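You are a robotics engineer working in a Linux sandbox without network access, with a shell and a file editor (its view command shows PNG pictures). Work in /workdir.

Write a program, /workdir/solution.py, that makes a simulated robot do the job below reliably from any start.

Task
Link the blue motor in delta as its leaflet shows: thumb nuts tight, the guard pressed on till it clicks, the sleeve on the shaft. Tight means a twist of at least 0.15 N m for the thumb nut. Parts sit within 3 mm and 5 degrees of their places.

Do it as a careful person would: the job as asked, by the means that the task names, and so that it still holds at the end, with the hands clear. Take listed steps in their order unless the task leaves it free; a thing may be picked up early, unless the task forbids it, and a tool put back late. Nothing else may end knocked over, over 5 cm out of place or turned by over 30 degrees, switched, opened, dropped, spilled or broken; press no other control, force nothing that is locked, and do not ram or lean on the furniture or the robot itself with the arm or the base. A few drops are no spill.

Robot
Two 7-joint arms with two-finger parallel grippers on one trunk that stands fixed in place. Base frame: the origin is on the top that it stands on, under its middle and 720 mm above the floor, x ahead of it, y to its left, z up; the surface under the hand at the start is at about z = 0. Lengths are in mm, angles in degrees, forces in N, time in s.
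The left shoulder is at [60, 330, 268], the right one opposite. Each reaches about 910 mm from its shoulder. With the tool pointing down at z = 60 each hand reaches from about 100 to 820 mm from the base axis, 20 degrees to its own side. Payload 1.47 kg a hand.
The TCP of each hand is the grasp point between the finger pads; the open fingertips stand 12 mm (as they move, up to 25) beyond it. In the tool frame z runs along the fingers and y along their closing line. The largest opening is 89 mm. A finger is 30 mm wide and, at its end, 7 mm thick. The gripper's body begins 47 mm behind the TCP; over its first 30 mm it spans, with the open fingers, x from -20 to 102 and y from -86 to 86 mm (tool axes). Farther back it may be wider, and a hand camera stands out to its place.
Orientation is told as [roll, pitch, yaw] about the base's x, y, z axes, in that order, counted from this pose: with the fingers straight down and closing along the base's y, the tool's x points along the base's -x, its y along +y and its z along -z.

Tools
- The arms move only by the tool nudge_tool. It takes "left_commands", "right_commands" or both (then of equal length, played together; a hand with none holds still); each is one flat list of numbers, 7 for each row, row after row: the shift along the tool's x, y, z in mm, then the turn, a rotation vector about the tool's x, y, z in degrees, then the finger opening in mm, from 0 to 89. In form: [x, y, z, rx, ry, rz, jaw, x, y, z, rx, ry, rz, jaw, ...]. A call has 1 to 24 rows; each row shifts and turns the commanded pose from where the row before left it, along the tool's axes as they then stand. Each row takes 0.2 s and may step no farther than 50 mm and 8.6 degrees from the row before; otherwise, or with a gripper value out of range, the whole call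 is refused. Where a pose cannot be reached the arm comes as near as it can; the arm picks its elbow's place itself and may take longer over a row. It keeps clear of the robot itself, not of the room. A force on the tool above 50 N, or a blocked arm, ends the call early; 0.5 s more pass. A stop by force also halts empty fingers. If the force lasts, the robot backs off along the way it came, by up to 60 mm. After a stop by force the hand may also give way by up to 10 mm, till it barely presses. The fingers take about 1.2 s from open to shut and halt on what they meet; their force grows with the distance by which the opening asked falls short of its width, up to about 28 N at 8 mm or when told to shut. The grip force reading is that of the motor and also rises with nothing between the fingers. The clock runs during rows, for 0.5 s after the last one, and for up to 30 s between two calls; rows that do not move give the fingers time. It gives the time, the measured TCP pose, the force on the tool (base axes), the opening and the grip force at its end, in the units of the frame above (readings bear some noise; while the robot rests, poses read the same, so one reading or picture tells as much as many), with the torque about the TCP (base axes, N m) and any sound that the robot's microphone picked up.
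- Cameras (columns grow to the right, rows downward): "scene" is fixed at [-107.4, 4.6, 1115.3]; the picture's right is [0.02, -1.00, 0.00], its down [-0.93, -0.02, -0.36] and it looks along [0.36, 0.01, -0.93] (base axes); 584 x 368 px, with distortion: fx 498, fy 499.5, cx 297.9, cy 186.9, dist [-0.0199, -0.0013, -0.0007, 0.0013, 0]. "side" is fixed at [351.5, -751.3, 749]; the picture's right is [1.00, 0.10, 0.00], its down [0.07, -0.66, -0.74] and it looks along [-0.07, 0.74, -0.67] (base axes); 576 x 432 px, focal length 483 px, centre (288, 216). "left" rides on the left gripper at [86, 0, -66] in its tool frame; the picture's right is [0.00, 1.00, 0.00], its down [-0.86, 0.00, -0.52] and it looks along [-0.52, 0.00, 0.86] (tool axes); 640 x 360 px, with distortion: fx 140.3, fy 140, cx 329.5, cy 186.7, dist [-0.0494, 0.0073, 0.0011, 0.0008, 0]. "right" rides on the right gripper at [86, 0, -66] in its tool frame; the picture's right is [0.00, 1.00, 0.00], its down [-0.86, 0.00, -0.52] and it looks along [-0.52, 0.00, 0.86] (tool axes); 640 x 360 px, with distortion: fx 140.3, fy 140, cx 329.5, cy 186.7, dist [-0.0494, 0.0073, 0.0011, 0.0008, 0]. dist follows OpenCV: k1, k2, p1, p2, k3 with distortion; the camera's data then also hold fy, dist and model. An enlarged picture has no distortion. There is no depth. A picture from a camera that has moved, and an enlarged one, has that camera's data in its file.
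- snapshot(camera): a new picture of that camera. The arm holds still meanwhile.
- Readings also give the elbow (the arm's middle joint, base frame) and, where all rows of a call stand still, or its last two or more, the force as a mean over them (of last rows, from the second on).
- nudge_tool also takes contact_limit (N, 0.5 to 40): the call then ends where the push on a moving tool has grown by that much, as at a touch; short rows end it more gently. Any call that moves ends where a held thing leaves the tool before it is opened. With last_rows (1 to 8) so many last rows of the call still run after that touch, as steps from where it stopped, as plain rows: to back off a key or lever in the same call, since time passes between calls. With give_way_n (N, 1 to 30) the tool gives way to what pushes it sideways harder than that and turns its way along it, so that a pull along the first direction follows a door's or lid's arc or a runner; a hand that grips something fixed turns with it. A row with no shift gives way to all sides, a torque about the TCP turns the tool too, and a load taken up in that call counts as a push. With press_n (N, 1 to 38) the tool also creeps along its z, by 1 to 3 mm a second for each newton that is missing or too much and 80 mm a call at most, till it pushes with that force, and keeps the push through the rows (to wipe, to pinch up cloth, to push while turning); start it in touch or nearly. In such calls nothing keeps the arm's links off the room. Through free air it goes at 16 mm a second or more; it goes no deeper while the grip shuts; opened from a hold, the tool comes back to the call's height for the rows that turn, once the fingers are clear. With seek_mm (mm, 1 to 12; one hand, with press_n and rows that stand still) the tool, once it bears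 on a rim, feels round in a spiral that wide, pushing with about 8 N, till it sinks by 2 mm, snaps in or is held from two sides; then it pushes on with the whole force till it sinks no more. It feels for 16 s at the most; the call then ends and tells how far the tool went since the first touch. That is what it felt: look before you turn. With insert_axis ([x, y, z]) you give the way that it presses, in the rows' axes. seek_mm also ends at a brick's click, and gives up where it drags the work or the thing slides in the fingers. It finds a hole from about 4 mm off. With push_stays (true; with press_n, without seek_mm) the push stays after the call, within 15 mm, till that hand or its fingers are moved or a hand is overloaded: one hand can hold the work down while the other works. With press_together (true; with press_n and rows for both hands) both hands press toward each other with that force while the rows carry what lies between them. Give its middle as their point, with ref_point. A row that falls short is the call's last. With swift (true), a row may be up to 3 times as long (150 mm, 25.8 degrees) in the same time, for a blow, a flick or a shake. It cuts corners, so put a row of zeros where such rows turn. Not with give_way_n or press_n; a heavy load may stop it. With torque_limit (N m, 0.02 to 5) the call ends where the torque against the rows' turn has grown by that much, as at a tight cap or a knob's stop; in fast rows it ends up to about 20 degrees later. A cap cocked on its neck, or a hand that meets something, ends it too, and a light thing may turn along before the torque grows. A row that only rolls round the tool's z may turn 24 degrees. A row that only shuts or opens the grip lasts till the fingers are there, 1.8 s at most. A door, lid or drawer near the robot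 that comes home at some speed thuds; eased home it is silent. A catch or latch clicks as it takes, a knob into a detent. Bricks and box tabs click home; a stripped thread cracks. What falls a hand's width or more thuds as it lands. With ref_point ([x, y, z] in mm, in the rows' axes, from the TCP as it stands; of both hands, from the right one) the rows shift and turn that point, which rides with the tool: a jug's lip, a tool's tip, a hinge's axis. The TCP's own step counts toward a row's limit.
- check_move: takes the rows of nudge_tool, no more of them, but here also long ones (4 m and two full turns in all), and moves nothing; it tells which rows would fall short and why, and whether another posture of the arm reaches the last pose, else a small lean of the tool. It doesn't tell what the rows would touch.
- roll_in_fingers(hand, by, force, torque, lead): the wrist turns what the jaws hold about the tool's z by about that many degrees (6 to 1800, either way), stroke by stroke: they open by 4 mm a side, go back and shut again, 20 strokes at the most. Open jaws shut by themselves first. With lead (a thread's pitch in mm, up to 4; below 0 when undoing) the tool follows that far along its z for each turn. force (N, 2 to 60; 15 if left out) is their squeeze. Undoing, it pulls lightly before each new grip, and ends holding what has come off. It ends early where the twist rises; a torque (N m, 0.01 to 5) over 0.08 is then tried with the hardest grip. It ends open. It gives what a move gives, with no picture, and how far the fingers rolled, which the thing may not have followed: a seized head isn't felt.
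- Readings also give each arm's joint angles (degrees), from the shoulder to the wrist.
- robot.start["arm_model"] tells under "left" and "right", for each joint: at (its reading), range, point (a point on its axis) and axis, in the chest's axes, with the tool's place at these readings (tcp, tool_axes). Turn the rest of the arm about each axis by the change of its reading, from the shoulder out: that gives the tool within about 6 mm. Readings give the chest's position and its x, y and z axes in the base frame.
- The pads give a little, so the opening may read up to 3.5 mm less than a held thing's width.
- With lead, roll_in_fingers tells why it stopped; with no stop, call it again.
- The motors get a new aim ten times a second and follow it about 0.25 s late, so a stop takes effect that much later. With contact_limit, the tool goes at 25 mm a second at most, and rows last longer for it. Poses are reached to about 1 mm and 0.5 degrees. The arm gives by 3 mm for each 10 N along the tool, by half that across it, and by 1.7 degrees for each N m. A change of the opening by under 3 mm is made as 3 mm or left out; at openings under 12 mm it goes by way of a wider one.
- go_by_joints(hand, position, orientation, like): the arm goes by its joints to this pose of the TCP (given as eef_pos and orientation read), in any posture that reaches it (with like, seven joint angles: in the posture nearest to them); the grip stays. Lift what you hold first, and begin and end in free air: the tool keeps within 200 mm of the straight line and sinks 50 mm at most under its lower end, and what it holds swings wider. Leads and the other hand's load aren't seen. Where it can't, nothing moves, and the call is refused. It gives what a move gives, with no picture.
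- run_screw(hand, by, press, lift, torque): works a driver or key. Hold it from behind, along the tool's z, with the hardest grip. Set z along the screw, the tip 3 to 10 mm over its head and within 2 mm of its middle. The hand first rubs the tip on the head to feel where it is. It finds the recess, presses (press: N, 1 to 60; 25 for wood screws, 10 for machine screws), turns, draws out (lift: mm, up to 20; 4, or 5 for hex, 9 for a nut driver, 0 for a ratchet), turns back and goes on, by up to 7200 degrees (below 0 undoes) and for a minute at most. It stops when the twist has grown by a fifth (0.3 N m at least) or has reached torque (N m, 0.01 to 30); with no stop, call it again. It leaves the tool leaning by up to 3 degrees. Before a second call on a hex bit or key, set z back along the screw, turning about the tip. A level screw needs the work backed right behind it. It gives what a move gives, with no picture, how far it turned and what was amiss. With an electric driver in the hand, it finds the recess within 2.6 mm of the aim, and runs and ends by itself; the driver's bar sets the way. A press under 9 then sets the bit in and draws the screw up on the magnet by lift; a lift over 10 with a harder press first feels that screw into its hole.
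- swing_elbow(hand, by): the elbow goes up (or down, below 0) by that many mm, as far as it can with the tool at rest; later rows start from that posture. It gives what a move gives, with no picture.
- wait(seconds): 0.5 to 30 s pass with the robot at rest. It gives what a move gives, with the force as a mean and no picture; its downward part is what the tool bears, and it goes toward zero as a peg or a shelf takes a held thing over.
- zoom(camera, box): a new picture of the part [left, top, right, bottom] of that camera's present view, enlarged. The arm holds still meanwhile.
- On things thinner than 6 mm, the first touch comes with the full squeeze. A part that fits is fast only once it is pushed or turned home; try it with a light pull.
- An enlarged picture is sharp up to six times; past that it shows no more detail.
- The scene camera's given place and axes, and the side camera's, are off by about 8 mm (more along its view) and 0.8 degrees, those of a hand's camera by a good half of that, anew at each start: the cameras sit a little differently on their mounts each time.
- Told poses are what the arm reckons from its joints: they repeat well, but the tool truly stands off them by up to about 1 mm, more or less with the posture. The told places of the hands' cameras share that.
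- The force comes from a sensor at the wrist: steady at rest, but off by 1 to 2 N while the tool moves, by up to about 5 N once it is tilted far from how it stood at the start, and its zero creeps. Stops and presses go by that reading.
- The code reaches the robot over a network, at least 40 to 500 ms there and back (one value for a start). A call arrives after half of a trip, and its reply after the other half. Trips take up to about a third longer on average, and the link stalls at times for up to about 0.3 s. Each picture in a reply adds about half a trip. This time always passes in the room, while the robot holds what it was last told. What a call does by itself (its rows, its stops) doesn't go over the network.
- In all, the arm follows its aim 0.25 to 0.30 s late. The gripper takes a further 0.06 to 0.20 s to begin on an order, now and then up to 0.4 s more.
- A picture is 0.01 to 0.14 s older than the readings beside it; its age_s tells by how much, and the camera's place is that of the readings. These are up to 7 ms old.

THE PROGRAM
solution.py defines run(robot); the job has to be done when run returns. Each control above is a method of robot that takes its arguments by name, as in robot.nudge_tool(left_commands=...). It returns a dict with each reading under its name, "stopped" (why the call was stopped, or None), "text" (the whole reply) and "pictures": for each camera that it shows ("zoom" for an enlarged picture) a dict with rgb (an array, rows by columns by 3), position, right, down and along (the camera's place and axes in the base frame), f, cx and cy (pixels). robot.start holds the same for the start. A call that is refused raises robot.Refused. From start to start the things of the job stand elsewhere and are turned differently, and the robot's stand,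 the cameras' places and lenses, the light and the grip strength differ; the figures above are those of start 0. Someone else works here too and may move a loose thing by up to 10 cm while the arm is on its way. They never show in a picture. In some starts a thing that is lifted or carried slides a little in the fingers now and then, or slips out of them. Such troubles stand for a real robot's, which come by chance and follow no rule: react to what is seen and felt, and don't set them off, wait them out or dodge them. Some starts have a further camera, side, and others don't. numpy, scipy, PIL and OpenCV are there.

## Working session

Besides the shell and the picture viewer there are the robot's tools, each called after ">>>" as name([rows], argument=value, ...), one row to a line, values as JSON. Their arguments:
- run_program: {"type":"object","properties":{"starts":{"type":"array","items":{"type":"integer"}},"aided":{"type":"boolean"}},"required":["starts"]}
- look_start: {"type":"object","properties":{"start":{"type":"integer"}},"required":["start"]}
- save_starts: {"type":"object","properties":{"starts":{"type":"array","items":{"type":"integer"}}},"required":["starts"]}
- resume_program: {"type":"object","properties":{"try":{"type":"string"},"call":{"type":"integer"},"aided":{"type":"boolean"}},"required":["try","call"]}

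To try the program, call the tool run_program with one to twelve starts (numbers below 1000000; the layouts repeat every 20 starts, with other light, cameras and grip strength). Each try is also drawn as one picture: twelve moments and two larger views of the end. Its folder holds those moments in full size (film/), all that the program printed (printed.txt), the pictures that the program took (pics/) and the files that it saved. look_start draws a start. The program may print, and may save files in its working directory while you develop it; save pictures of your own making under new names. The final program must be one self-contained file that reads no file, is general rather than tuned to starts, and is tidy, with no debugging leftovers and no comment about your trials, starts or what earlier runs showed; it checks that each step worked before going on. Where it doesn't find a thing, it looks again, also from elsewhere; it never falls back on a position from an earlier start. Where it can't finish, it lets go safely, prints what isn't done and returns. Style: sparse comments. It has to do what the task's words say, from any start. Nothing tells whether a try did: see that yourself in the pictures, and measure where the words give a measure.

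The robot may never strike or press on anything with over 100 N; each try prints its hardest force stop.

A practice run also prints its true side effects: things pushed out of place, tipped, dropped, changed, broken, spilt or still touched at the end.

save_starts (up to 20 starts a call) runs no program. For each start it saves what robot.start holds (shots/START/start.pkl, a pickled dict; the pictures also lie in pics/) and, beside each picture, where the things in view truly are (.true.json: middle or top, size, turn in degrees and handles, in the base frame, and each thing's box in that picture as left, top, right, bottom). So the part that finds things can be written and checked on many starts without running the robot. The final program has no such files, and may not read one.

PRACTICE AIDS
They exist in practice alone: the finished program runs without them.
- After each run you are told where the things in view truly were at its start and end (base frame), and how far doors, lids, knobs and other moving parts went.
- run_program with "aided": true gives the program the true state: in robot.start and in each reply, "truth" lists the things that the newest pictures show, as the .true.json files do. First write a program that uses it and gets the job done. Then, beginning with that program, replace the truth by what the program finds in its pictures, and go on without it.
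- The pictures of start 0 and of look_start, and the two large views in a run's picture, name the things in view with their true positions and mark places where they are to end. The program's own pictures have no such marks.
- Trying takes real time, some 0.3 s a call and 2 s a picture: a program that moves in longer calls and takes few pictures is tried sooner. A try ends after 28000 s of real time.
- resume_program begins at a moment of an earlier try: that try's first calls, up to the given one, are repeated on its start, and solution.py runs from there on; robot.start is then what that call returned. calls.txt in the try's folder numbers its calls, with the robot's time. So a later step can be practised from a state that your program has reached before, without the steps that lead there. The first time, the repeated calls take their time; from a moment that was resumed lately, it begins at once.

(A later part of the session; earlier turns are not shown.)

```bash
cd /workdir && ls && ls src dev runs && cat dev/build.sh && wc -l src/*.py
```

```text
__pycache__
dev
pics
runs
shots
solution.py
src
start0
dev:
ba.py
ba2.py
base.py
base2.py
build.sh
cal.pkl
cams006.pkl
dims.py
evalzoom.py
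layouts.py
mont.py
plan.py
prof.py
rectv.py
sheet.py
sol.py
viz.py

runs:
002_start0
003_start0
005_start0
006_start0
007_start0
008_start0
009_start0
010_start0
011_start0
012_start15
012_start7
013_start11
013_start13
013_start14
013_start17
013_start18
013_start2
013_start4
013_start8
014_start9

src:
a_geom.py
b_view.py
c_fit.py
d_arm.py
e_room.py
f_bench.py
g_job.py
harness.py
t_collect.py
t_full.py
t_geo.py
t_quick.py
#!/bin/bash
# build.sh [test file]: joins the parts; with a test file the harness is added
cd /workdir
cat src/[a-g]_*.py > /tmp/joined.py
if [ -n "$1" ]; then cat /tmp/joined.py src/harness.py src/$1 > solution.py; else cp /tmp/joined.py solution.py; fi
cp /tmp/joined.py dev/sol.py
python3 -m py_compile solution.py
   81 src/a_geom.py
   74 src/b_view.py
  377 src/c_fit.py
  146 src/d_arm.py
  271 src/e_room.py
  271 src/f_bench.py
  295 src/g_job.py
   87 src/harness.py
   27 src/t_collect.py
    1 src/t_full.py
   33 src/t_geo.py
    4 src/t_quick.py
 1667 total
```

```bash
cd /workdir && cat src/a_geom.py src/b_view.py
```

```text
"""Links the motor in delta: three links, six thumb nuts, the guard and the shaft sleeve.

Poses are 4x4 matrices in mm. The motor's frame has its origin in the middle of the
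terminal plate's top, z up and the shaft toward -y.
"""
import collections
import functools
import heapq
import itertools

import cv2
import numpy as np
from numpy.linalg import inv, norm
from scipy import ndimage
from scipy.optimize import least_squares
from scipy.spatial import ConvexHull
from scipy.spatial.transform import Rotation

X, Y, Z = np.eye(3)


# ---------------------------------------------------------------- poses

def frame(position=(0, 0, 0), axes=np.eye(3)):
    pose = np.eye(4)
    pose[:3, :3], pose[:3, 3] = axes, position
    return pose


def shift(x=0.0, y=0.0, z=0.0):
    return frame((x, y, z))


def turn(axis, degrees=1.0):
    return frame(axes=cv2.Rodrigues(np.multiply(axis, np.radians(degrees)))[0])


def apply(pose, points):
    return np.asarray(points, float) @ pose[:3, :3].T + pose[:3, 3]


def rotvec(pose):
    return Rotation.from_matrix(pose[:3, :3]).as_rotvec(degrees=True)


def unit(vector):
    return vector / norm(vector)


def angle(a, b):
    return np.degrees(np.arccos(np.clip(unit(a) @ unit(b), -1, 1)))


def heading(vector):
    return np.degrees(np.arctan2(vector[1], vector[0]))


def wrap(degrees):
    return (degrees + 180) % 360 - 180


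def swing(a, b):
    """The shortest turn that takes direction a to direction b."""
    axis = np.cross(a, b)
    return turn(axis / norm(axis) if norm(axis) > 1e-9 else X, angle(a, b))


def pointing_down(position, toward):
    """A tool pose with the fingers down and the camera's side toward that heading."""
    return frame(position) @ turn(Z, toward) @ turn(X, 180)


def bearing(tool):
    """Where the camera's side of a tool would face with its lean taken out."""
    return heading((tool[0, 0] - tool[1, 1], tool[1, 0] + tool[0, 1]))


def gap(a, b):
    return norm(a[:3, 3] - b[:3, 3])


# ---------------------------------------------------------------- pictures

class View:
    """A picture with its camera; that of a hand follows the arm's present calibration."""

    def __init__(self, picture, arm=None, tool=None):
        self.arm, self.tool = arm, tool
        self.jaw = arm.opening if arm else None
        self.rgb = cv2.GaussianBlur(np.asarray(picture['rgb'], np.float32), (0, 0), 0.8)
        self.focal = np.array([picture['f'], picture.get('fy', picture['f'])], float)
        self.centre = np.array([picture['cx'], picture['cy']], float)
        self.dist = picture.get('dist')
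        self.told = frame(picture['position'],
                          np.c_[picture['right'], picture['down'], picture['along']])

    @property
    def pose(self):
        return self.tool @ self.arm.mount if self.arm else self.told

    @property
    def white(self):
        return self.arm.white if self.arm else np.ones(3, np.float32)

    def pixels(self, local):
        xy = local[..., :2] / np.maximum(local[..., 2:], 1e-3)
        if self.dist is not None:
            r2 = np.minimum((xy ** 2).sum(-1, keepdims=True), 9)
            xy = xy * (1 + self.dist[0] * r2 + self.dist[1] * r2 ** 2)
        return xy * self.focal + self.centre

    def project(self, points):
        return self.pixels(apply(inv(self.pose), points))

    def ray(self, uv):
        way = self.pose[:3, :3] @ [*((np.asarray(uv) - self.centre) / self.focal), 1]
        return way / norm(way)

    def at_height(self, uv, z):
        eye, way = self.pose[:3, 3], self.ray(uv)
        return eye + way * (z - eye[2]) / min(way[2], -1e-3)

    def scale(self, point):
        """Pixels per mm at that point."""
        return self.focal[0] / max(apply(inv(self.pose), point)[2], 1)

    def shows(self, uv, margin=0):
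        height, width = self.rgb.shape[:2]
        return np.all((uv >= margin) & (uv <= np.array([width, height]) - 1 - margin), axis=-1)

    def sample(self, uv):
        colours = cv2.remap(self.rgb, uv.astype(np.float32), None, cv2.INTER_LINEAR,
                            borderMode=cv2.BORDER_REPLICATE)
        return colours / self.white


def find_plate(views):
    """The place where a light patch is flanked by the motor's blue, summed over views."""
    grid = np.stack(np.meshgrid(np.arange(100, 600, 2.5), np.arange(-450, 450, 2.5),
                                [PLATE_Z], indexing='ij'), -1)[:, :, 0]
    total = np.zeros(grid.shape[:2])
    for view in views:
        uv = view.project(grid)
        rgb = view.sample(uv) * view.shows(uv)[..., None]
        blue = (rgb[..., 2] > 1.35 * rgb[..., 0] + 4).astype(float)
        light = ((rgb.min(-1) > 70) & (rgb[..., 0] > 0.9 * rgb[..., 2])
                 & (rgb[..., 2] > 0.58 * rgb[..., 0])).astype(float)
        ends = ndimage.uniform_filter(blue, (24, 12))
        flanks = np.sqrt(np.abs(np.roll(ends, 32, 1) * np.roll(ends, -30, 1)))
        total += ndimage.uniform_filter(light, (32, 44)) ** 3 * flanks
    total = ndimage.gaussian_filter(total, 2)
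    best = np.unravel_index(total.argmax(), total.shape)
    return grid[best] if total[best] > 0.15 else None
```

```bash
cd /workdir && cat src/c_fit.py
```

```text
# ---------------------------------------------------------------- shapes

class Solid:
    """A convex piece of a model, or a flat mark that shows toward `facing`."""

    def __init__(self, points, tone=None, facing=None, hole=False):
        self.points, self.tone = np.array(points, float), tone
        self.facing, self.hole = facing, hole
        self.planes = None
        if facing is None:
            self.planes = np.unique(ConvexHull(self.points).equations.round(5), axis=0)

    def moved(self, pose):
        facing = None if self.facing is None else pose[:3, :3] @ self.facing
        return Solid(apply(pose, self.points), self.tone, facing, self.hole)

    def distance(self, points):
        return (points @ self.planes[:, :3].T + self.planes[:, 3]).max(-1)

    def entry(self, eye, rays, grow=0.0):
        """The share of each ray at which it enters the solid, infinite if it misses."""
        slopes = rays @ self.planes[:, :3].T
        slopes[np.abs(slopes) < 1e-9] = 1e-9
        cuts = (grow - self.planes[:, :3] @ eye - self.planes[:, 3]) / slopes
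        first = np.where(slopes < 0, cuts, -np.inf).max(1)
        return np.where(first < np.where(slopes > 0, cuts, np.inf).min(1), first, np.inf)


def block(low, high, bevel=0.0):
    """The corners of a box, its edges rounded off by the bevel."""
    points = []
    for signs in itertools.product((-1, 1), repeat=3):
        corner = np.where(np.array(signs) > 0, high, low) - bevel * np.array(signs)
        for way in ((1, 0, 0), (0, 1, 0), (0, 0, 1), (1, 1, 0), (1, 0, 1), (0, 1, 1)):
            points.append(corner + bevel * np.multiply(signs, way) / norm(way))
    return np.unique(points, axis=0)


def lathe(profile, x=0.0, y=0.0, sides=20):
    """The points of a turned body about z, from (radius, height) pairs."""
    return [(x + r * np.cos(a), y + r * np.sin(a), z) for r, z in profile
            for a in np.arange(sides) * 2 * np.pi / sides]


PLATE_Z, BOARD, TABLE = 155.4, -146.0, -155.4
STUDS = [(x, y) for y in (-40, 0, 40) for x in (20, -20)]
PLATE = [Solid(block((-42.9, -59.9, -4.6), (42.9, 59.9, 0), 1.5), 'cream')] + [
    Solid(lathe([(2.7, 0.3), (2.7, 11), (1.7, 12)], x, y), 'brass') for x, y in STUDS]
SHAFT_TIP = shift(0, -129.8, -79) @ turn(X, 90) @ turn(Z, 90)
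SHAFT = [Solid(lathe([(7, -29), (7, -0.6), (6.4, 0)]), 'steel')]
LINK = [Solid(block((-7.95, -7.35, 1.7), (7.95, 7.35, 10.9), 1.5), 'blue'),
        Solid(block((-27.9, -7, 0), (27.9, 7, 1.7)), 'brass')] + [
    Solid(lathe([(3.1, 0.85)], x), 'brass', way, True) for x in (-20, 20) for way in (Z, -Z)]
NUT = [Solid(lathe([(10.25, 11), (10.25, 23)], sides=24), 'black'),
       Solid(lathe([(7.3, 0), (7.3, 11)]), 'brass'),
       Solid(lathe([(3.15, 23)]), 'bore', Z), Solid(lathe([(3, 0)]), 'bore', -Z)]
SLEEVE = [Solid(lathe([(10.9, 0), (10.9, 30.8), (9.4, 32.7)]), 'yellow'),
          Solid(lathe([(7, 0)]), 'bore', -Z)]
GUARD = [Solid(lathe([(10.4, 36), (12.7, 56)]), 'black'),
         Solid(block((-46.5, -63.5, 0), (46.5, 63.5, 36)), 'grey'),
         Solid(block((-46.5, -63.5, 36), (46.5, 63.5, 36)), 'grey', Z)]
SHEET = block((0, -210, 0), (190, 210, 0))
SHEET[:, 2] = SHEET[:, 0] * 265 / 190
LEAFLET = [Solid(SHEET, 'cream', Z - X)]


def fingertip(opening):
    return np.interp(opening, (40, 89), (25, 12))


def fingers(opening):
    tip = fingertip(opening)
    pad = block((-15, opening / 2, tip - 55), (15, opening / 2 + 7, tip))
    back = block((-9, opening / 2, tip - 70), (9, opening / 2 + 14, tip - 9))
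    return [Solid(part * (1, side, 1)) for part in (pad, back) for side in (-1, 1)]


# ---------------------------------------------------------------- fitting shapes to pictures

# How the log of red, green and blue changes from a tone out to its surroundings.
CONTRAST = {'black': (0.6, 0.5, 0.4), 'bore': (0.5, 0.5, 0.5), 'blue': (0.9, 0.2, -0.8),
            'brass': (-0.45, -0.45, 0.9), 'yellow': (-0.45, -0.55, 1.0), 'grey': (1.0, 0, -1.0),
            'cream': (-0.9, -0.4, 0), 'steel': (0.5, 0, -0.5)}
FREE = (20, 20, 20, 30, 30, 30)
LEVEL = (20, 20, 0, 0, 0, 30)


def blockers_of(view, scene):
    blockers = list(scene)
    if view.arm:
        blockers.append((fingers(view.jaw), view.tool))
    return blockers


def blocked(points, view, blockers):
    hidden = np.zeros(len(points), bool)
    for solids, pose in blockers:
        eye, local = apply(inv(pose), view.pose[:3, 3]), apply(inv(pose), points)
        for solid in solids:
            if solid.planes is not None:
                hidden |= solid.entry(eye, local - eye, 0.8) < 1
    return hidden


def outline(model, pose, view, blockers):
    """Visible points on the model's outlines, with their outward normals in the picture."""
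    to_camera = inv(view.pose) @ pose
    eye = inv(to_camera)[:3, 3]
    points, normals, contrasts = [], [], []
    for solid in model:
        if solid.facing is not None and (eye - solid.points[0]) @ solid.facing < 0:
            continue
        uv = view.pixels(apply(to_camera, solid.points))
        a = cv2.convexHull(uv.astype(np.float32), returnPoints=False).ravel()
        b = np.roll(a, -1)
        sides = uv[b] - uv[a]
        lengths = norm(sides, axis=1) + 1e-9
        ends = np.cumsum(lengths)
        count = int(np.clip(ends[-1] / 4, 6, 150))
        along = (np.arange(count) + 0.5) * ends[-1] / count
        k = np.searchsorted(ends, along)
        share = ((ends[k] - along) / lengths[k])[:, None]
        points.append(share * solid.points[a[k]] + (1 - share) * solid.points[b[k]])
        normals.append(sides[k, ::-1] * (1, -1) / lengths[k, None] * (-1 if solid.hole else 1))
        contrasts.append(np.tile(CONTRAST[solid.tone], (count, 1)))
    points, normals, contrasts = (np.concatenate(a) for a in (points, normals, contrasts))
    seen = view.shows(view.pixels(apply(to_camera, points)), 4)
    seen &= ~blocked(apply(pose, points), view, blockers)
    for solid in model:
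        if solid.planes is not None:
            seen &= solid.entry(eye, points - eye, -0.8 if len(model) == 1 else -0.25) > 0.99
    return points[seen], normals[seen], contrasts[seen]


def find_edges(view, uv, normals, contrasts, reach):
    """How far along each normal the likeliest edge lies, in pixels, and its strength."""
    step = max(0.7, reach / 12)
    count = int(reach / step) + 3
    offsets = np.arange(-count, count + 1) * step
    lines = uv[:, None] + offsets[:, None] * normals[:, None]
    aside = normals[:, None, ::-1] * (1.3, -1.3)
    colours = (view.sample(lines - aside) + view.sample(lines) + view.sample(lines + aside)) / 3
    slopes = (colours[:, 2:] - colours[:, :-2]) / (2 * min(step, 1.5))
    level = ndimage.uniform_filter1d(colours, max(3, int(6 / step) | 1), 1)[:, 1:-1]
    slopes /= level + 12
    strength = np.maximum((slopes * contrasts[:, None]).sum(-1), 0) + 0.35 * norm(slopes, axis=-1)
    offsets = offsets[1:-1]
    peak = (strength[:, 1:-1] >= strength[:, 2:]) & (strength[:, 1:-1] >= strength[:, :-2])
    near = np.exp(-(offsets[1:-1] / reach) ** 2)
    rows, best = np.arange(len(uv)), (strength[:, 1:-1] * peak * near).argmax(1) + 1
    before, top, after = (strength[rows, best + k] for k in (-1, 0, 1))
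    fine = np.clip(0.5 * (before - after) / (before - 2 * top + after - 1e-9), -0.5, 0.5)
    return offsets[best] + fine * step, top * peak[rows, best - 1]


def match(model, pose, view, blockers, reach):
    """Outline points with the edge found for each: points, pixels, normals, misses, trust."""
    points, normals, contrasts = outline(model, pose, view, blockers)
    uv = view.project(apply(pose, points))
    if len(points) == 0:
        return points, uv, normals, np.zeros(0), np.zeros(0)
    misses, strength = find_edges(view, uv, normals, contrasts, reach)
    trust = np.clip((strength - 0.015) / 0.035, 0, 1)
    return points, uv + misses[:, None] * normals, normals, misses, trust


def fit(model, pose, views, leeway=FREE, reaches=(4, 2, 1, 0.5), axes=np.eye(3), scene=()):
    """Moves the model onto the edges in the views.

    leeway gives the likely shift (mm) and turn (degrees) about the axes; reaches the
    distances (mm) at which edges are looked for, round by round.
    """
    middle = np.concatenate([solid.points for solid in model]).mean(0)
    blockers = [blockers_of(view, scene) for view in views]
    moved = np.zeros(6)
    for reach in reaches:
        centre, slopes, misses, trusts = apply(pose, middle), [], [], []
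        for view, hiding in zip(views, blockers):
            pixels = max(2.0, reach * view.scale(centre))
            points, _, normals, miss, trust = match(model, pose, view, hiding, pixels)
            points = apply(pose, points)
            local = apply(inv(view.pose), points)
            pull = normals * view.focal / local[:, 2:]
            pull = np.c_[pull, -(pull * local[:, :2]).sum(1) / local[:, 2]] @ view.pose[:3, :3].T
            slopes.append(np.c_[pull @ axes, np.radians(np.cross(points - centre, pull)) @ axes]
                          / pixels)
            misses.append(miss / pixels)
            trusts.append(trust)
        slopes, misses, trusts = (np.concatenate(a) for a in (slopes, misses, trusts))
        step, stiff = np.zeros(6), 0.5 / (np.array(leeway) + 1e-3) ** 2 / max(reach, 0.5) ** 2
        for width in (0.7, 0.4, 0.3):
            weighted = slopes.T * trusts / (1 + ((misses - slopes @ step) / width) ** 2) ** 2
            step = np.linalg.solve(weighted @ slopes + np.diag(stiff),
                                   weighted @ misses - stiff * moved)
        moved += step
        pose = frame(centre + axes @ step[:3]) @ turn(axes @ step[3:]) @ frame(-centre) @ pose
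    return pose


def support(model, pose, view, scene=()):
    """The share of the model's visible outline that has an edge under it."""
    *_, misses, trust = match(model, pose, view, blockers_of(view, scene), 3.0)
    return (trust / (1 + (misses / 1.3) ** 4)).sum() / (len(trust) + 3)


def slide(model, pose, view, radius, level=False, scene=(), count=3):
    """The best few poses, with scores, from shifting the model about in the picture."""
    points, normals, contrasts = outline(model, pose, view, blockers_of(view, scene))
    if len(points) < 10:
        return [(0.0, pose)]
    every = len(points) // 120 + 1
    points, normals, contrasts = apply(pose, points[::every]), normals[::every], contrasts[::every]
    centre = points.mean(0)
    scale, cells = view.scale(centre), int(np.clip(radius * 1.1, 6, 16))
    step = radius * scale / cells
    shifts = np.stack(np.meshgrid(*[np.arange(-cells, cells + 1) * step] * 2), -1)
    uv = view.project(points)[:, None] + shifts.reshape(-1, 2)
    across = max(0.8 * step, 1.5) * normals[:, None]
    change = np.log((view.sample(uv + across) + 12) / (view.sample(uv - across) + 12))
    score = np.clip((change * contrasts[:, None]).sum(-1), -0.15, 0.3).mean(0) / 0.3
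    if model[0].tone in ('black', 'blue', 'yellow'):
        heart = model[0].points.mean(0)
        inner = view.project(apply(pose, heart + 0.7 * (model[0].points[::3] - heart)))
        inner = view.sample(inner[:, None] + shifts.reshape(-1, 2))
        score += 0.3 * has_tone(model[0].tone, inner).mean(0)
    score = score.reshape(shifts.shape[:2])
    peaks = np.argwhere(score == ndimage.maximum_filter(score, 3))
    found = []
    for i, j in sorted(peaks, key=lambda ij: -score[tuple(ij)])[:count]:
        way = view.pose[:3, :2] @ shifts[i, j] / scale
        if level:
            way = view.at_height(view.project(centre + way), centre[2]) - centre
        found.append((score[i, j], frame(way) @ pose))
    return found


def track(model, pose, view, radius, leeway=FREE, axes=np.eye(3), scene=()):
    """The model's pose within about that radius of the one given, and its support."""
    reaches = [reach for reach in (5, 3) if reach < radius / 2] + [2, 1.5, 1, 0.5]
    found = []
    for _, guess in [(0, pose)] + slide(model, pose, view, radius, leeway[2] < 1, scene):
        guess = fit(model, guess, [view], leeway, reaches, axes, scene)
        found.append((guess, support(model, guess, view, scene)))
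    return max(found, key=lambda pair: pair[1])


def adjust_mount(sightings, mount):
    """The camera's mount and the plate's pose that explain sightings from several sides."""
    matches = [(view, *match(PLATE, pose, view, blockers_of(view, ()), 2.5))
               for view, pose in sightings]

    def poses(x):
        return mount @ frame(x[:3]) @ turn(x[3:6]), frame(x[6:9]) @ turn(Z, x[9])

    def misses(x):
        camera, plate = poses(x)
        out = [x[:3] / 10, x[3:6] * 2]
        for view, points, edges, normals, _, trust in matches:
            uv = view.pixels(apply(inv(view.tool @ camera) @ plate, points))
            out.append(((uv - edges) * normals).sum(1) * trust)
        return np.concatenate(out)

    first = sightings[0][1]
    start = [0] * 6 + [*first[:3, 3], heading(first[:3, 0])]
    result = least_squares(misses, least_squares(misses, start).x, loss='soft_l1', f_scale=0.5)
    return *poses(result.x), np.median(np.abs(result.fun))


# ---------------------------------------------------------------- telling the parts

def spins(step, *leans, full=360):
    return [turn(Z, yaw) @ lean for lean in leans for yaw in range(0, full, step)]


MODELS = {'link': LINK, 'nut': NUT, 'guard': GUARD, 'sleeve': SLEEVE}
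ENDS = [np.eye(4), turn(X, 180)]
RESTS = {'link': spins(15, *ENDS, full=180) + spins(15, turn(X, 90)),
         'nut': ENDS + spins(30, turn(Y, 90)),
         'guard': spins(10, np.eye(4), full=180),
         'sleeve': ENDS + spins(30, turn(Y, 90))}
LEANS = {'link': spins(20, turn(Y, 15), turn(X, 30)), 'nut': spins(45, turn(Y, 60), turn(Y, 120)),
         'guard': [], 'sleeve': []}
SPOTS = {'dark': ((-0.4, -0.4, -0.2), 6, 21, 0.14, ('nut', 'guard')),
         'blue': ((-1, 0, 1), 3, 16, 0.3, ('link',)),
         'yellow': ((0.4, 0.6, -1), 5, 23, 0.3, ('sleeve', 'nut'))}


@functools.lru_cache
def corners(kind):
    return np.concatenate([solid.points for solid in MODELS[kind]])


def middle(kind, pose):
    return apply(pose, (corners(kind).min(0) + corners(kind).max(0)) / 2)


def resting(kind, pose, floor):
    """The pose in which a part let go like that comes to lie."""
    up = pose[2, :3]
    ups = [Z * 1.2, -Z] + ([Y, -Y] if kind == 'link' else [unit(up * (1, 1, 0) + 1e-6 * X)])
    level = swing(pose[:3, :3] @ max(ups, key=lambda way: way @ up), Z) @ frame(axes=pose[:3, :3])
    over = (middle(kind, pose) - middle(kind, level)) * (1, 1, 0)
    return frame(over + (floor - apply(level, corners(kind))[:, 2].min()) * Z) @ level


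def spots(view, centre, radius, pitch=1.5):
    """Dark, blue and yellow patches of a part's size, near a point and at its height."""
    steps = np.arange(-radius - 24, radius + 24, pitch)
    grid = centre + np.stack(np.meshgrid(steps, steps, [0], indexing='ij'), -1)[:, :, 0]
    uv = view.project(grid)
    logs = np.log(view.sample(uv) + 10)
    inside = view.shows(uv, 2) & (norm(grid - centre, axis=-1) < radius)
    found = []
    for name, (weights, core, ring, least, _) in SPOTS.items():
        feature = ndimage.gaussian_filter(logs @ weights, 1.5 / pitch)
        around = [np.roll(feature, np.round(ring / pitch * np.array([np.cos(a), np.sin(a)]))
                          .astype(int), (0, 1)) for a in np.arange(16) * np.pi / 8]
        score = ndimage.gaussian_filter(feature, core / pitch / 1.4) - np.sort(around, 0)[11]
        peaks = (score == ndimage.maximum_filter(score, int(20 / pitch))) & (score > least) & inside
        found += [(score[i, j] / least, name, grid[i, j]) for i, j in np.argwhere(peaks)]
    found.sort(key=lambda spot: -spot[0])
    return [spot[1:] for spot in found
            if not blocked(spot[2][None], view, blockers_of(view, ()))[0]]


def has_tone(tone, rgb):
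    red, green, blue = np.moveaxis(rgb + 4, -1, 0)
    pale = rgb.min(-1) + 12 > 0.7 * rgb.max(-1)
    golden = (blue < 0.53 * green) | (green > 0.84 * red) & (blue < 0.8 * green) & (green > 170)
    return {'black': pale & (green < 125), 'grey': pale, 'blue': blue > 1.35 * red,
            'brass': golden, 'yellow': golden}[tone]


def agreement(model, pose, view, scene=()):
    """The share of the model's visible face that has its colour, piece by piece."""
    solids = [solid for solid in model if solid.planes is not None]
    eye, shares, counts = apply(inv(pose), view.pose[:3, 3]), [], []
    for solid in solids:
        centre = solid.points.mean(0)
        points = np.concatenate([centre + share * (solid.points - centre)
                                 for share in np.arange(0.25, 0.9, 0.15)])
        entries = np.array([other.entry(eye, points - eye, 0 if other is solid else 0.7)
                            for other in solids])
        points = apply(pose, points[entries.argmin(0) == solids.index(solid)])
        uv = view.project(points)
        uv = uv[view.shows(uv) & ~blocked(points, view, blockers_of(view, scene))]
        if len(uv):
            shares.append(has_tone(solid.tone, view.sample(uv[None])).mean())
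            counts.append(len(uv) / len(solid.points) * (1 if solid is solids[0] else 0.5))
    return np.average(shares, weights=counts) if counts else 0.0


def merit(kind, pose, view, scene=()):
    model = MODELS[kind]
    return support(model, pose, view, scene) * (0.3 + 0.7 * agreement(model, pose, view, scene))


def identify(kind, view, uv, floor, scene=()):
    """The best pose, and its merit, of such a part near that pixel, lying on that height."""
    model = MODELS[kind]
    heart = model[0].points.mean(0)
    guesses, found = [], []
    for number, lean in enumerate(RESTS[kind] + LEANS[kind]):
        height = floor + apply(lean, heart)[2] - apply(lean, corners(kind))[:, 2].min()
        pose = frame(view.at_height(uv, height)) @ lean @ frame(-heart)
        score, pose = slide(model, pose, view, 9, True, scene, 1)[0]
        guesses.append((score, pose, number >= len(RESTS[kind])))
    guesses.sort(key=lambda guess: -guess[0])
    for leaning, count in ((False, 5), (True, 3)):
        for pose in [guess[1] for guess in guesses if guess[2] == leaning][:count]:
            tilt = 15 * leaning
            pose = fit(model, pose, [view], (20, 20, 4, tilt, tilt, 30), (4, 3, 2, 1.5, 1, 1, 0.5),
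                       scene=scene)
            found.append((pose, merit(kind, pose, view, scene) - 0.05 * leaning))
    return max(found, key=lambda pair: pair[1])
```

```bash
cd /workdir && cat src/d_arm.py src/e_room.py
```

```text
# ---------------------------------------------------------------- arms

MOUNT = frame((86, 0, -66.7), np.c_[Y, [-0.856, 0, -0.517], [-0.517, 0, 0.856]])
WRIST = (0, 0, -247)
GIVE = np.array([0.15, 0.15, 0.3])
TRAVEL_Z = 280


class Arm:
    """One arm; `pose` is where its tool reads to be, `aim` where it is commanded."""

    def __init__(self, robot, name):
        self.robot, self.name = robot, name
        self.side = 1 if name == 'left' else -1
        self.shoulder = np.array([60, 330 * self.side, 268.0])
        self.mount, self.white = MOUNT, np.ones(3, np.float32)
        self.lens = View(robot.start['pictures'][name])
        self.read(robot.start)
        self.aim, self.jaw, self.rest = self.pose, self.opening, self.force
        self.adrift = self.touching = self.parked = False
        self.grasp = None

    def read(self, reply):
        def reading(key):
            return np.array(reply[f'{self.name}_{key}'], float)
        axes = Rotation.from_euler('xyz', reading('orientation'), degrees=True).as_matrix()
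        self.pose = frame(reading('eef_pos'), axes @ np.diag([-1, 1, -1]))
        self.force, self.twist = reading('force'), reading('ft_torque')[2]
        self.opening, self.wound = float(reading('opening')), self.side * reading('joint angles')[6]
        self.stopped, self.heard = reply.get('stopped'), str(reply.get('heard') or '')

    def commands(self, rows):
        return {f'{self.name}_commands': [float(value) for row in rows for value in row]}

    def rows(self, way, step=48, degrees=8.4):
        rows, pose = [], self.aim
        for goal in way:
            change = inv(pose) @ goal
            count = int(max(norm(change[:3, 3]) / step, norm(rotvec(change)) / degrees) + 0.999)
            stride, spin = (goal - pose)[:3, 3] / max(count, 1), rotvec(change) / max(count, 1)
            for _ in range(count):
                rows.append([*(pose[:3, :3].T @ stride), *spin, self.jaw])
                pose = frame(stride) @ pose @ turn(spin)
        return rows or [[0] * 6 + [self.jaw]]

    def play(self, rows, **options):
        """Runs rows and keeps track of the commanded pose; false if they were cut short."""
        for first in range(0, len(rows), 24):
            chunk = rows[first:first + 24]
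            self.read(self.robot.nudge_tool(**self.commands(chunk), **options))
            for row in chunk:
                self.aim = self.aim @ frame(row[:3]) @ turn(row[3:6])
            miss = inv(self.aim) @ self.pose
            load = self.pose[:3, :3].T @ (self.force - self.rest)
            if self.stopped or 'press_n' in options:
                self.aim, self.adrift = self.pose @ frame(-GIVE * load), True
            elif norm(load) < 4 or not self.touching:
                gain = 1 if self.adrift or norm(miss[:3, 3]) > 3 else 0.3
                self.aim = self.aim @ frame(gain * miss[:3, 3]) @ turn(rotvec(miss), gain)
                self.adrift = False
            if self.stopped:
                return False
            if not self.touching:
                self.rest = self.force
        return True

    def move(self, *way, step=48, **options):
        return self.play(self.rows(way, step), **options)

    def touch(self, goal, limit=6, step=3):
        """Goes slowly and stops at a touch; true if it got there."""
        self.touching = True
        return self.move(goal, step=step, contact_limit=limit)

    def press(self, way, force, seconds=1, **options):
        self.touching = True
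        axis = [float(value) for value in self.pose[:3, :3].T @ way]
        self.play([[0] * 6 + [self.jaw]] * (5 * seconds), press_n=force, insert_axis=axis, **options)

    def ease(self):
        """Takes the push off without moving what is touched."""
        if gap(self.aim, self.pose) > 1.2:
            self.move(self.pose, step=4)

    def leave(self, *way):
        done = self.move(*way, step=20)
        self.touching, self.rest = False, self.force
        return done

    def grip(self, jaw):
        self.jaw = jaw
        return self.play([[0] * 6 + [jaw]])

    def roll(self, degrees, rate=24, sink=0.0, **options):
        count = max(1, int(abs(degrees) / rate + 0.99))
        return self.play([[0, 0, sink / count, 0, 0, degrees / count, self.jaw]] * count, **options)

    def holds(self, width):
        return width - 5 < self.opening < width + 4

    def reaches(self, way):
        try:
            reply = self.robot.check_move(**self.commands(self.rows(way, 1000, 170)))
        except self.robot.Refused:
            return False
        return not reply.get(f'{self.name} hand would fall short')

    def winding(self, pose):
        """The camera's bearing from the way out of the shoulder; the wrist ends near 180."""
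        return wrap(bearing(pose) - heading(pose[:3, 3] - self.shoulder))

    def comfort(self, pose):
        """A rough cost of going to that pose, infinite where it is out of reach."""
        stretch = norm(apply(pose, WRIST) - self.shoulder)
        if not 185 < stretch < 730:
            return np.inf
        away = norm(rotvec(inv(self.pose) @ pose)) + gap(self.pose, pose) / 4
        return (max(0, 300 - stretch) + max(0, stretch - 600)) / 150 + stretch / 3000 \
            + (self.winding(pose) / 170) ** 4 + 0.25 * away / (away + 40) + 0.3 * self.parked

    def crossing(self, goal, height):
        """A way from over the tool to over the goal, round the shoulder, in the wrist's range."""
        wound = self.wound + wrap(self.winding(self.aim) - self.wound)
        unwind = self.winding(goal) - wound
        ends = [np.array([*pose[:2, 3], max(pose[2, 3], height)]) for pose in (self.aim, goal)]
        least = min(280, *(norm((end - self.shoulder)[:2]) for end in ends))
        leans = [rotvec(swing(-Z, pose[:3, 2])) for pose in (self.aim, goal)]
        way = []
        for t in np.linspace(0, 1, int(max(abs(unwind) / 48, norm(ends[1] - ends[0]) / 140)) + 2):
            out = ends[0] + t * (ends[1] - ends[0]) - self.shoulder
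            out[:2] *= max(1, least / norm(out[:2]))
            way.append(frame(self.shoulder + out) @ turn(leans[0] + t * (leans[1] - leans[0]))
                       @ pointing_down((0, 0, 0), heading(out) + wound + t * unwind))
        return way

    def zoom(self, point, span):
        """A picture of about that many mm from top to bottom round the point."""
        local = apply(inv(self.pose @ self.mount), point)
        size = np.array(self.lens.rgb.shape[1::-1])
        half = size / np.clip(size[1] * norm(local) / self.lens.focal[1] / span, 1.5, 6) / 2
        centre = np.clip(self.lens.pixels(local), half, size - half)
        box = [int(round(edge)) for edge in (*(centre - half), *(centre + half))]
        reply = self.robot.zoom(camera=self.name, box=box)
        return View(reply['pictures']['zoom'], self, self.pose)


# ---------------------------------------------------------------- room for the hand

MOTOR = [Solid(apply(turn(X, -90), lathe([(20, -100), (50, -91), (66, -74), (69, -60), (69, 100),
                                          (55, 112), (20, 116)], y=79, sides=16))),
         Solid(block((-48, -65, -60), (48, 65, -4))),
         Solid(block((-69, -62, BOARD), (69, 62, BOARD + 16))),
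         SHAFT[0].moved(SHAFT_TIP)]
GROUND = [Solid(block((-125, -380, TABLE - 20), (135, 360, BOARD))),
          Solid(block((-900, -1200, TABLE - 300), (900, 1200, TABLE)))]
TRUNK = [Solid(lathe([(64, 0), (64, 16), (46, 150), (46, 220)], 60, y, 12)) for y in (-330, 330)]
TRUNK += [Solid(lathe([(46, 0), (46, 87)], sides=12)), Solid(block((-130, -25, 87), (72, 25, 107))),
          Solid(lathe([(22, 107)], -3, sides=8) + lathe([(22, 700)], -145, sides=8))]
STAND = [Solid(np.r_[SHEET, SHEET * (1, 1, 0)] * (1, 1.05, 1))]
WALL = [Solid(STAND[0].points * (1, 4, 1))]


def lattice(*axes):
    return np.array(list(itertools.product(*axes)), float)


@functools.lru_cache
def finger_points(opening):
    half, tip = opening / 2, fingertip(opening)
    points = np.r_[lattice((-13, -6.5, 0, 6.5, 13), (half, half + 7), [tip]),
                   lattice((-15, 15), (half, half + 7), tip - np.array([2, 9, 16, 26])),
                   lattice((-9, 0, 9), [half + 14], tip - np.array([9, 20]))]
    return np.r_[points, points * (1, -1, 1)]


@functools.lru_cache
def hand_points(opening):
    """Points on the finger links, the gripper's body, its boxes and the wrist."""
    half, tip, knuckle = opening / 2, fingertip(opening), 54 + 0.36 * opening
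    parts = [lattice((-15, 15), [half + 7], [tip - 38]), lattice((-13, 13), [half + 18], [tip - 45]),
             lattice((-9, 9), [half + 32], [tip - 60]), lattice((-7, 7), [knuckle], (-43, -50)),
             lattice((-55, -40), (0, 16), (-82, -100, -120))]
    parts += [lattice([x], (0, 12), [z]) for x, z in
              ((75, -77), (95, -66), (103, -76), (111, -87), (91, -99), (60, -102))]
    for z in (-48, -65, -82, -100, -125, -150):
        back, front, side = (np.interp(z, (-150, -48), ends)
                             for ends in ((-36, -20), (37, 30), (47, 53)))
        parts.append([(x, y, z) for x, y in ((back, 0), (back, 18), (back, 36), (-15, side),
                                             (0, side), (15, side), (front - 5, 42), (front, 30),
                                             (front, 15), (front, 0))])
    points = np.concatenate(parts)
    wrist = lathe([(52, -165), (44, -200), (44, -250), (40, -295)], sides=12)
    return np.unique(np.r_[points, points * (1, -1, 1), wrist], axis=0)


def sweep(points, poses, step=20):
    """The points at every stage of a way through the poses."""
    stages = [poses[0]]
    for start, goal in zip(poses, poses[1:]):
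        spin = rotvec(inv(start) @ goal)
        for t in np.linspace(0, 1, int(max(gap(start, goal) / step, norm(spin) / 12)) + 2)[1:]:
            stages.append(frame(t * (goal - start)[:3, 3]) @ start @ turn(spin, t))
    return np.array([apply(stage, points) for stage in stages])


class Room:
    """What the hand has to keep clear of, from (solids, pose, margin) triples."""

    def __init__(self, obstacles):
        self.planes, bounds = [], []
        for solids, pose, margin in obstacles:
            for solid in solids:
                if solid.planes is not None:
                    self.planes.append(solid.planes @ inv(pose) - (0, 0, 0, margin))
                    points = apply(pose, solid.points)
                    bounds.append((points.min(0) - margin, points.max(0) + margin))
        self.low, self.high = np.array(bounds).transpose(1, 0, 2)

    def clearance(self, points, most=20.0):
        flat = points.reshape(-1, 3)
        room, low, high = np.full(len(flat), float(most)), self.low - most, self.high + most
        for k in np.flatnonzero(((low < flat.max(0)) & (high > flat.min(0))).all(1)):
            near, planes = ((flat > low[k]) & (flat < high[k])).all(1), self.planes[k]
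            room[near] = np.minimum(room[near], (flat[near] @ planes[:, :3].T + planes[:, 3]).max(1))
        return room.reshape(points.shape[:-1])

    def crowding(self, points):
        """The cost of how near each set of hand points comes to things."""
        room = self.clearance(points).min(-1)
        return np.where(room < 4, np.inf, np.maximum(0, 16 - room) ** 2 / 100)

    def strain(self, arm, tool):
        """The cost of the arm's posture, infinite if its forearm would be in the way."""
        wrist, z = apply(tool, WRIST), tool[:3, 2]
        back = (arm.shoulder - wrist) * (1, 1, 0)
        joint = wrist + 76 * unit(back - z * (back @ z) + 1e-3 * Z)
        forearm = joint + np.outer((0, 0.2, 0.4), arm.shoulder + 250 * Z - joint)
        return arm.comfort(tool) if self.clearance(forearm, 70).min() > 60 else np.inf

    def passage(self, way, opening):
        """The cost of taking the hand along that way."""
        if self.clearance(sweep(finger_points(opening), way, 8), 3).min() < 0.3:
            return np.inf
        return self.crowding(sweep(hand_points(opening), way)).max()


# ---------------------------------------------------------------- ways to hold a part

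class Hold:
    """Two faces to close on: their normal, their distance, and points midway between them."""

    def __init__(self, axis, width, patch, depth, price=0.0, seats=True, avoid=()):
        self.axis, self.width, self.patch, self.depth = axis, width, patch, depth
        self.price, self.seats, self.avoid = price, seats, avoid
        self.opening = round(width + 10)


def across(yaw):
    return apply(turn(Z, yaw), Y)


def round_holds(width, low, high, depth):
    patch = lattice([0], [0], np.linspace(low, high, 9))
    return [Hold(across(yaw), width, patch, depth) for yaw in range(0, 180, 15)]


FACE = lattice(np.linspace(-6, 6, 5), [0], np.linspace(4, 9.5, 4))
HOLDS = {
    'link': [Hold(Y, 14.8, FACE, 4.2)]
    + [Hold(across(yaw), width, apply(turn(Z, yaw), FACE), 3.7, price, False, LINK[1:2])
       for yaw, width, price in ((90, 16, 0), (20, 18.5, 1), (45, 20.5, 1), (70, 19, 1),
                                 (-20, 18.5, 1), (-45, 20.5, 1), (-70, 19, 1))]
    + [Hold(X, 56, lattice([0], np.linspace(-6, 6, 9), [0.85]), 5, 1, False)],
    'nut': round_holds(20.5, 12, 22, 6)
    + [Hold(Z, 23, np.array(lathe([(5, 11.5)], sides=8)), 6, 0.3, False)],
    'sleeve': round_holds(21.8, 16, 30, 5),
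    'guard': round_holds(25.7, 47, 56, 10.5)}
# The angles from upright at which a part may be let go: the work left then, and the longest drop.
RELEASES = {'link': {0: (1, 5), 20: (1.4, 4), 40: (1.9, 3), 90: (4, 2)},
            'nut': {0: (1, 2), 90: (3.5, 8), 180: (7, 1)},
            'sleeve': {90: (1, 2), 0: (3, 1), 180: (3, 1)},
            'guard': {0: (1, 2)}}
STEEPEST = {'link': 37, 'nut': 42, 'sleeve': 27, 'guard': 8}
SYMMETRY = {'link': 180, 'nut': 30, 'sleeve': 15, 'guard': 180}


class Part:
    def __init__(self, kind, pose):
        self.kind, self.model, self.failures = kind, MODELS[kind], 0
        self.put(pose)

    def put(self, pose):
        if self.kind in ('nut', 'sleeve'):
            pose = pose @ turn(Z, heading(pose[2, :2]))
        self.pose, self.centre = pose, middle(self.kind, pose)
        self.tilt = angle(pose[:3, 2], Z)


class Grasp:
    """A tool pose round a part; `held` is the part's pose in the tool once the jaws are shut."""

    def __init__(self, arm, part, hold, tool):
        self.arm, self.part, self.kind, self.hold, self.tool = arm, part, part.kind, hold, tool
        self.hover = frame(60 * unit(Z - tool[:3, 2])) @ tool
        self.found = inv(tool) @ part.pose
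        axis, centre = self.found[:3, :3] @ hold.axis, apply(self.found, hold.patch.mean(0))
        self.held = frame(centre * (1, 0, 1)) @ swing(axis, Y * np.sign(axis[1])) \
            @ frame(-centre) @ self.found


def hand_axes(part, hold):
    """Ways to turn the tool to the hold, each as (cost, axes before the lean, lean)."""
    true = part.pose[:3, :3] @ hold.axis
    if abs(true[2]) > (0.6 if part.kind == 'link' or part.tilt < 45 else 0.3):
        return
    for skew in (0, -10, 10, -20, 20) if part.kind != 'guard' else (0,):
        y = apply(turn(unit(np.cross(true, Z)), skew), true)
        z = unit(y * y[2] - Z)
        axes = np.c_[np.cross(y, z), y, z]
        square = heading(-part.pose[:3, 2] @ axes[:, ::-2])
        leans = [0, -12, 12, -24, 24, -35, 35, -45, 45, -52, 52, -58, 58]
        for lean, way in itertools.product(leans + [square] * bool(2 < abs(square) < 55), (1, -1)):
            cost = hold.price + (skew / 10) ** 2 + abs(y[2]) + abs(lean) / 45
            yield cost, axes * (way, way, 1), lean * way


def place_pads(part, hold, axes, room):
    """The tool pose with these axes that covers the hold best, and its cost."""
    tip, centre = fingertip(hold.width), apply(part.pose, hold.patch.mean(0))
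    hand = hand_points(hold.opening) @ axes.T
    if room.clearance(centre - (tip - hold.depth) * axes[:, 2] + hand, 0).min() < -9:
        return None, np.inf
    offsets = lattice((0, -4, 4, -8, 8, -12, 12), [0], tip - hold.depth + np.arange(-1.5, 4, 1.5))
    origins = (centre - offsets @ axes.T)[:, None]
    patch = (apply(part.pose, hold.patch) - origins) @ axes
    cover = np.clip(np.minimum(14.5 - np.abs(patch[..., 0]), tip - patch[..., 2]) / 2.5, 0, 1).mean(1)
    pads = origins + np.r_[finger_points(hold.opening), finger_points(hold.width + 2)] @ axes.T
    spare = room.clearance(pads, 3).min(1)
    for solid in hold.avoid:
        spare = np.minimum(spare, solid.distance(apply(inv(part.pose), pads)).min(1) + 0.3)
    costs = 3 * (1 - cover) + 0.25 * np.maximum(0, 2.4 - spare) + 0.02 * np.abs(offsets[:, 0]) \
        + 0.05 * np.abs(offsets[:, 2] - tip + hold.depth)
    costs[(spare < 0.9) | (cover < 0.45)] = np.inf
    left = costs < np.inf
    if left.any():
        costs[left] += room.crowding(origins[left] + hand)
    return frame(origins[costs.argmin(), 0], axes), costs.min()


def releases(grasp):
    """Ways to let the part go on a floor at z = 0, cheapest first, as (cost, tool pose)."""
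    down = pointing_down((0, 0, 0), 0)
    axes = (down @ grasp.held)[:3, :3]
    aside = Y if grasp.kind == 'link' else unit((axes[2] + 0.2 * axes[0]) * (1, 1, 0) + 1e-6 * X)
    found = []
    for tilt, (left, drop) in RELEASES[grasp.kind].items():
        for signed in np.radians(sorted({tilt, wrap(-tilt)})):
            tool = swing(axes @ (Z * np.cos(signed) + aside * np.sin(signed)), Z) @ down
            tool = shift(z=-apply(tool @ grasp.held, corners(grasp.kind))[:, 2].min()) @ tool
            lift = max(0, 1 - apply(tool, finger_points(grasp.hold.opening))[:, 2].min())
            body = apply(tool, hand_points(grasp.hold.opening))[:, 2].min() + lift
            if tool[2, 2] < -0.48 and lift <= drop and body > 8:
                found.append((left + 0.15 * lift + 0.3 * (1 + tool[2, 2]), shift(z=lift) @ tool))
    return sorted(found, key=lambda way: way[0])


def seatings(grasp, seat, room):
    """Tool poses that bring the held part to its seat, cheapest first, as (cost, tool pose)."""
    found = []
    for yaw in range(0, 360 * grasp.hold.seats, SYMMETRY[grasp.kind]):
        tool = seat @ turn(Z, yaw) @ inv(grasp.held)
        lean = angle(tool[:3, 2], -Z)
        if lean < STEEPEST[grasp.kind]:
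            way = [tool, frame(30 * seat[:3, 2]) @ tool]
            cost = room.strain(grasp.arm, tool) + lean / 90 + 3 * abs(tool[2, 1]) \
                + room.passage(way, round(grasp.hold.width + 6)) / 2
            found += [(cost, tool)] * bool(cost < np.inf)
    return sorted(found, key=lambda way: way[0])


def grasps(arms, parts, seat, room_for):
    """All workable grasps of these parts, cheapest first; each is worked out only in its turn."""
    queue, count = [], itertools.count()

    def later(cost, step, *arguments):
        if cost < np.inf:
            heapq.heappush(queue, (cost, next(count), step, arguments))

    def turn_hand(cost, part):
        room = room_for(part)
        for hold in HOLDS[part.kind]:
            for extra, axes, lean in hand_axes(part, hold):
                later(cost + extra, set_pads, part, hold, axes, lean, room)

    def set_pads(cost, part, hold, axes, lean, room):
        tool, extra = place_pads(part, hold, axes @ turn(Y, lean)[:3, :3], room)
        for arm in arms * bool(extra < np.inf):
            later(cost + extra + room.strain(arm, tool), foresee,
                  Grasp(arm, part, hold, tool), room)

    def foresee(cost, grasp, room):
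        way = [grasp.tool, grasp.hover, shift(z=100) @ grasp.hover]
        cost += room.passage(way, grasp.hold.opening) / 2
        if cost < np.inf:
            ways = seatings(grasp, seat, room) + [(left + 2, 0) for left, _ in releases(grasp)]
            later(cost + min((way[0] for way in ways), default=np.inf), None, grasp)

    for rank, part in enumerate(parts):
        later(0.5 * rank + 2 * part.failures, turn_hand, part)
    while queue:
        cost, _, step, arguments = heapq.heappop(queue)
        if step:
            step(cost, *arguments)
        else:
            yield cost, arguments[0]
```

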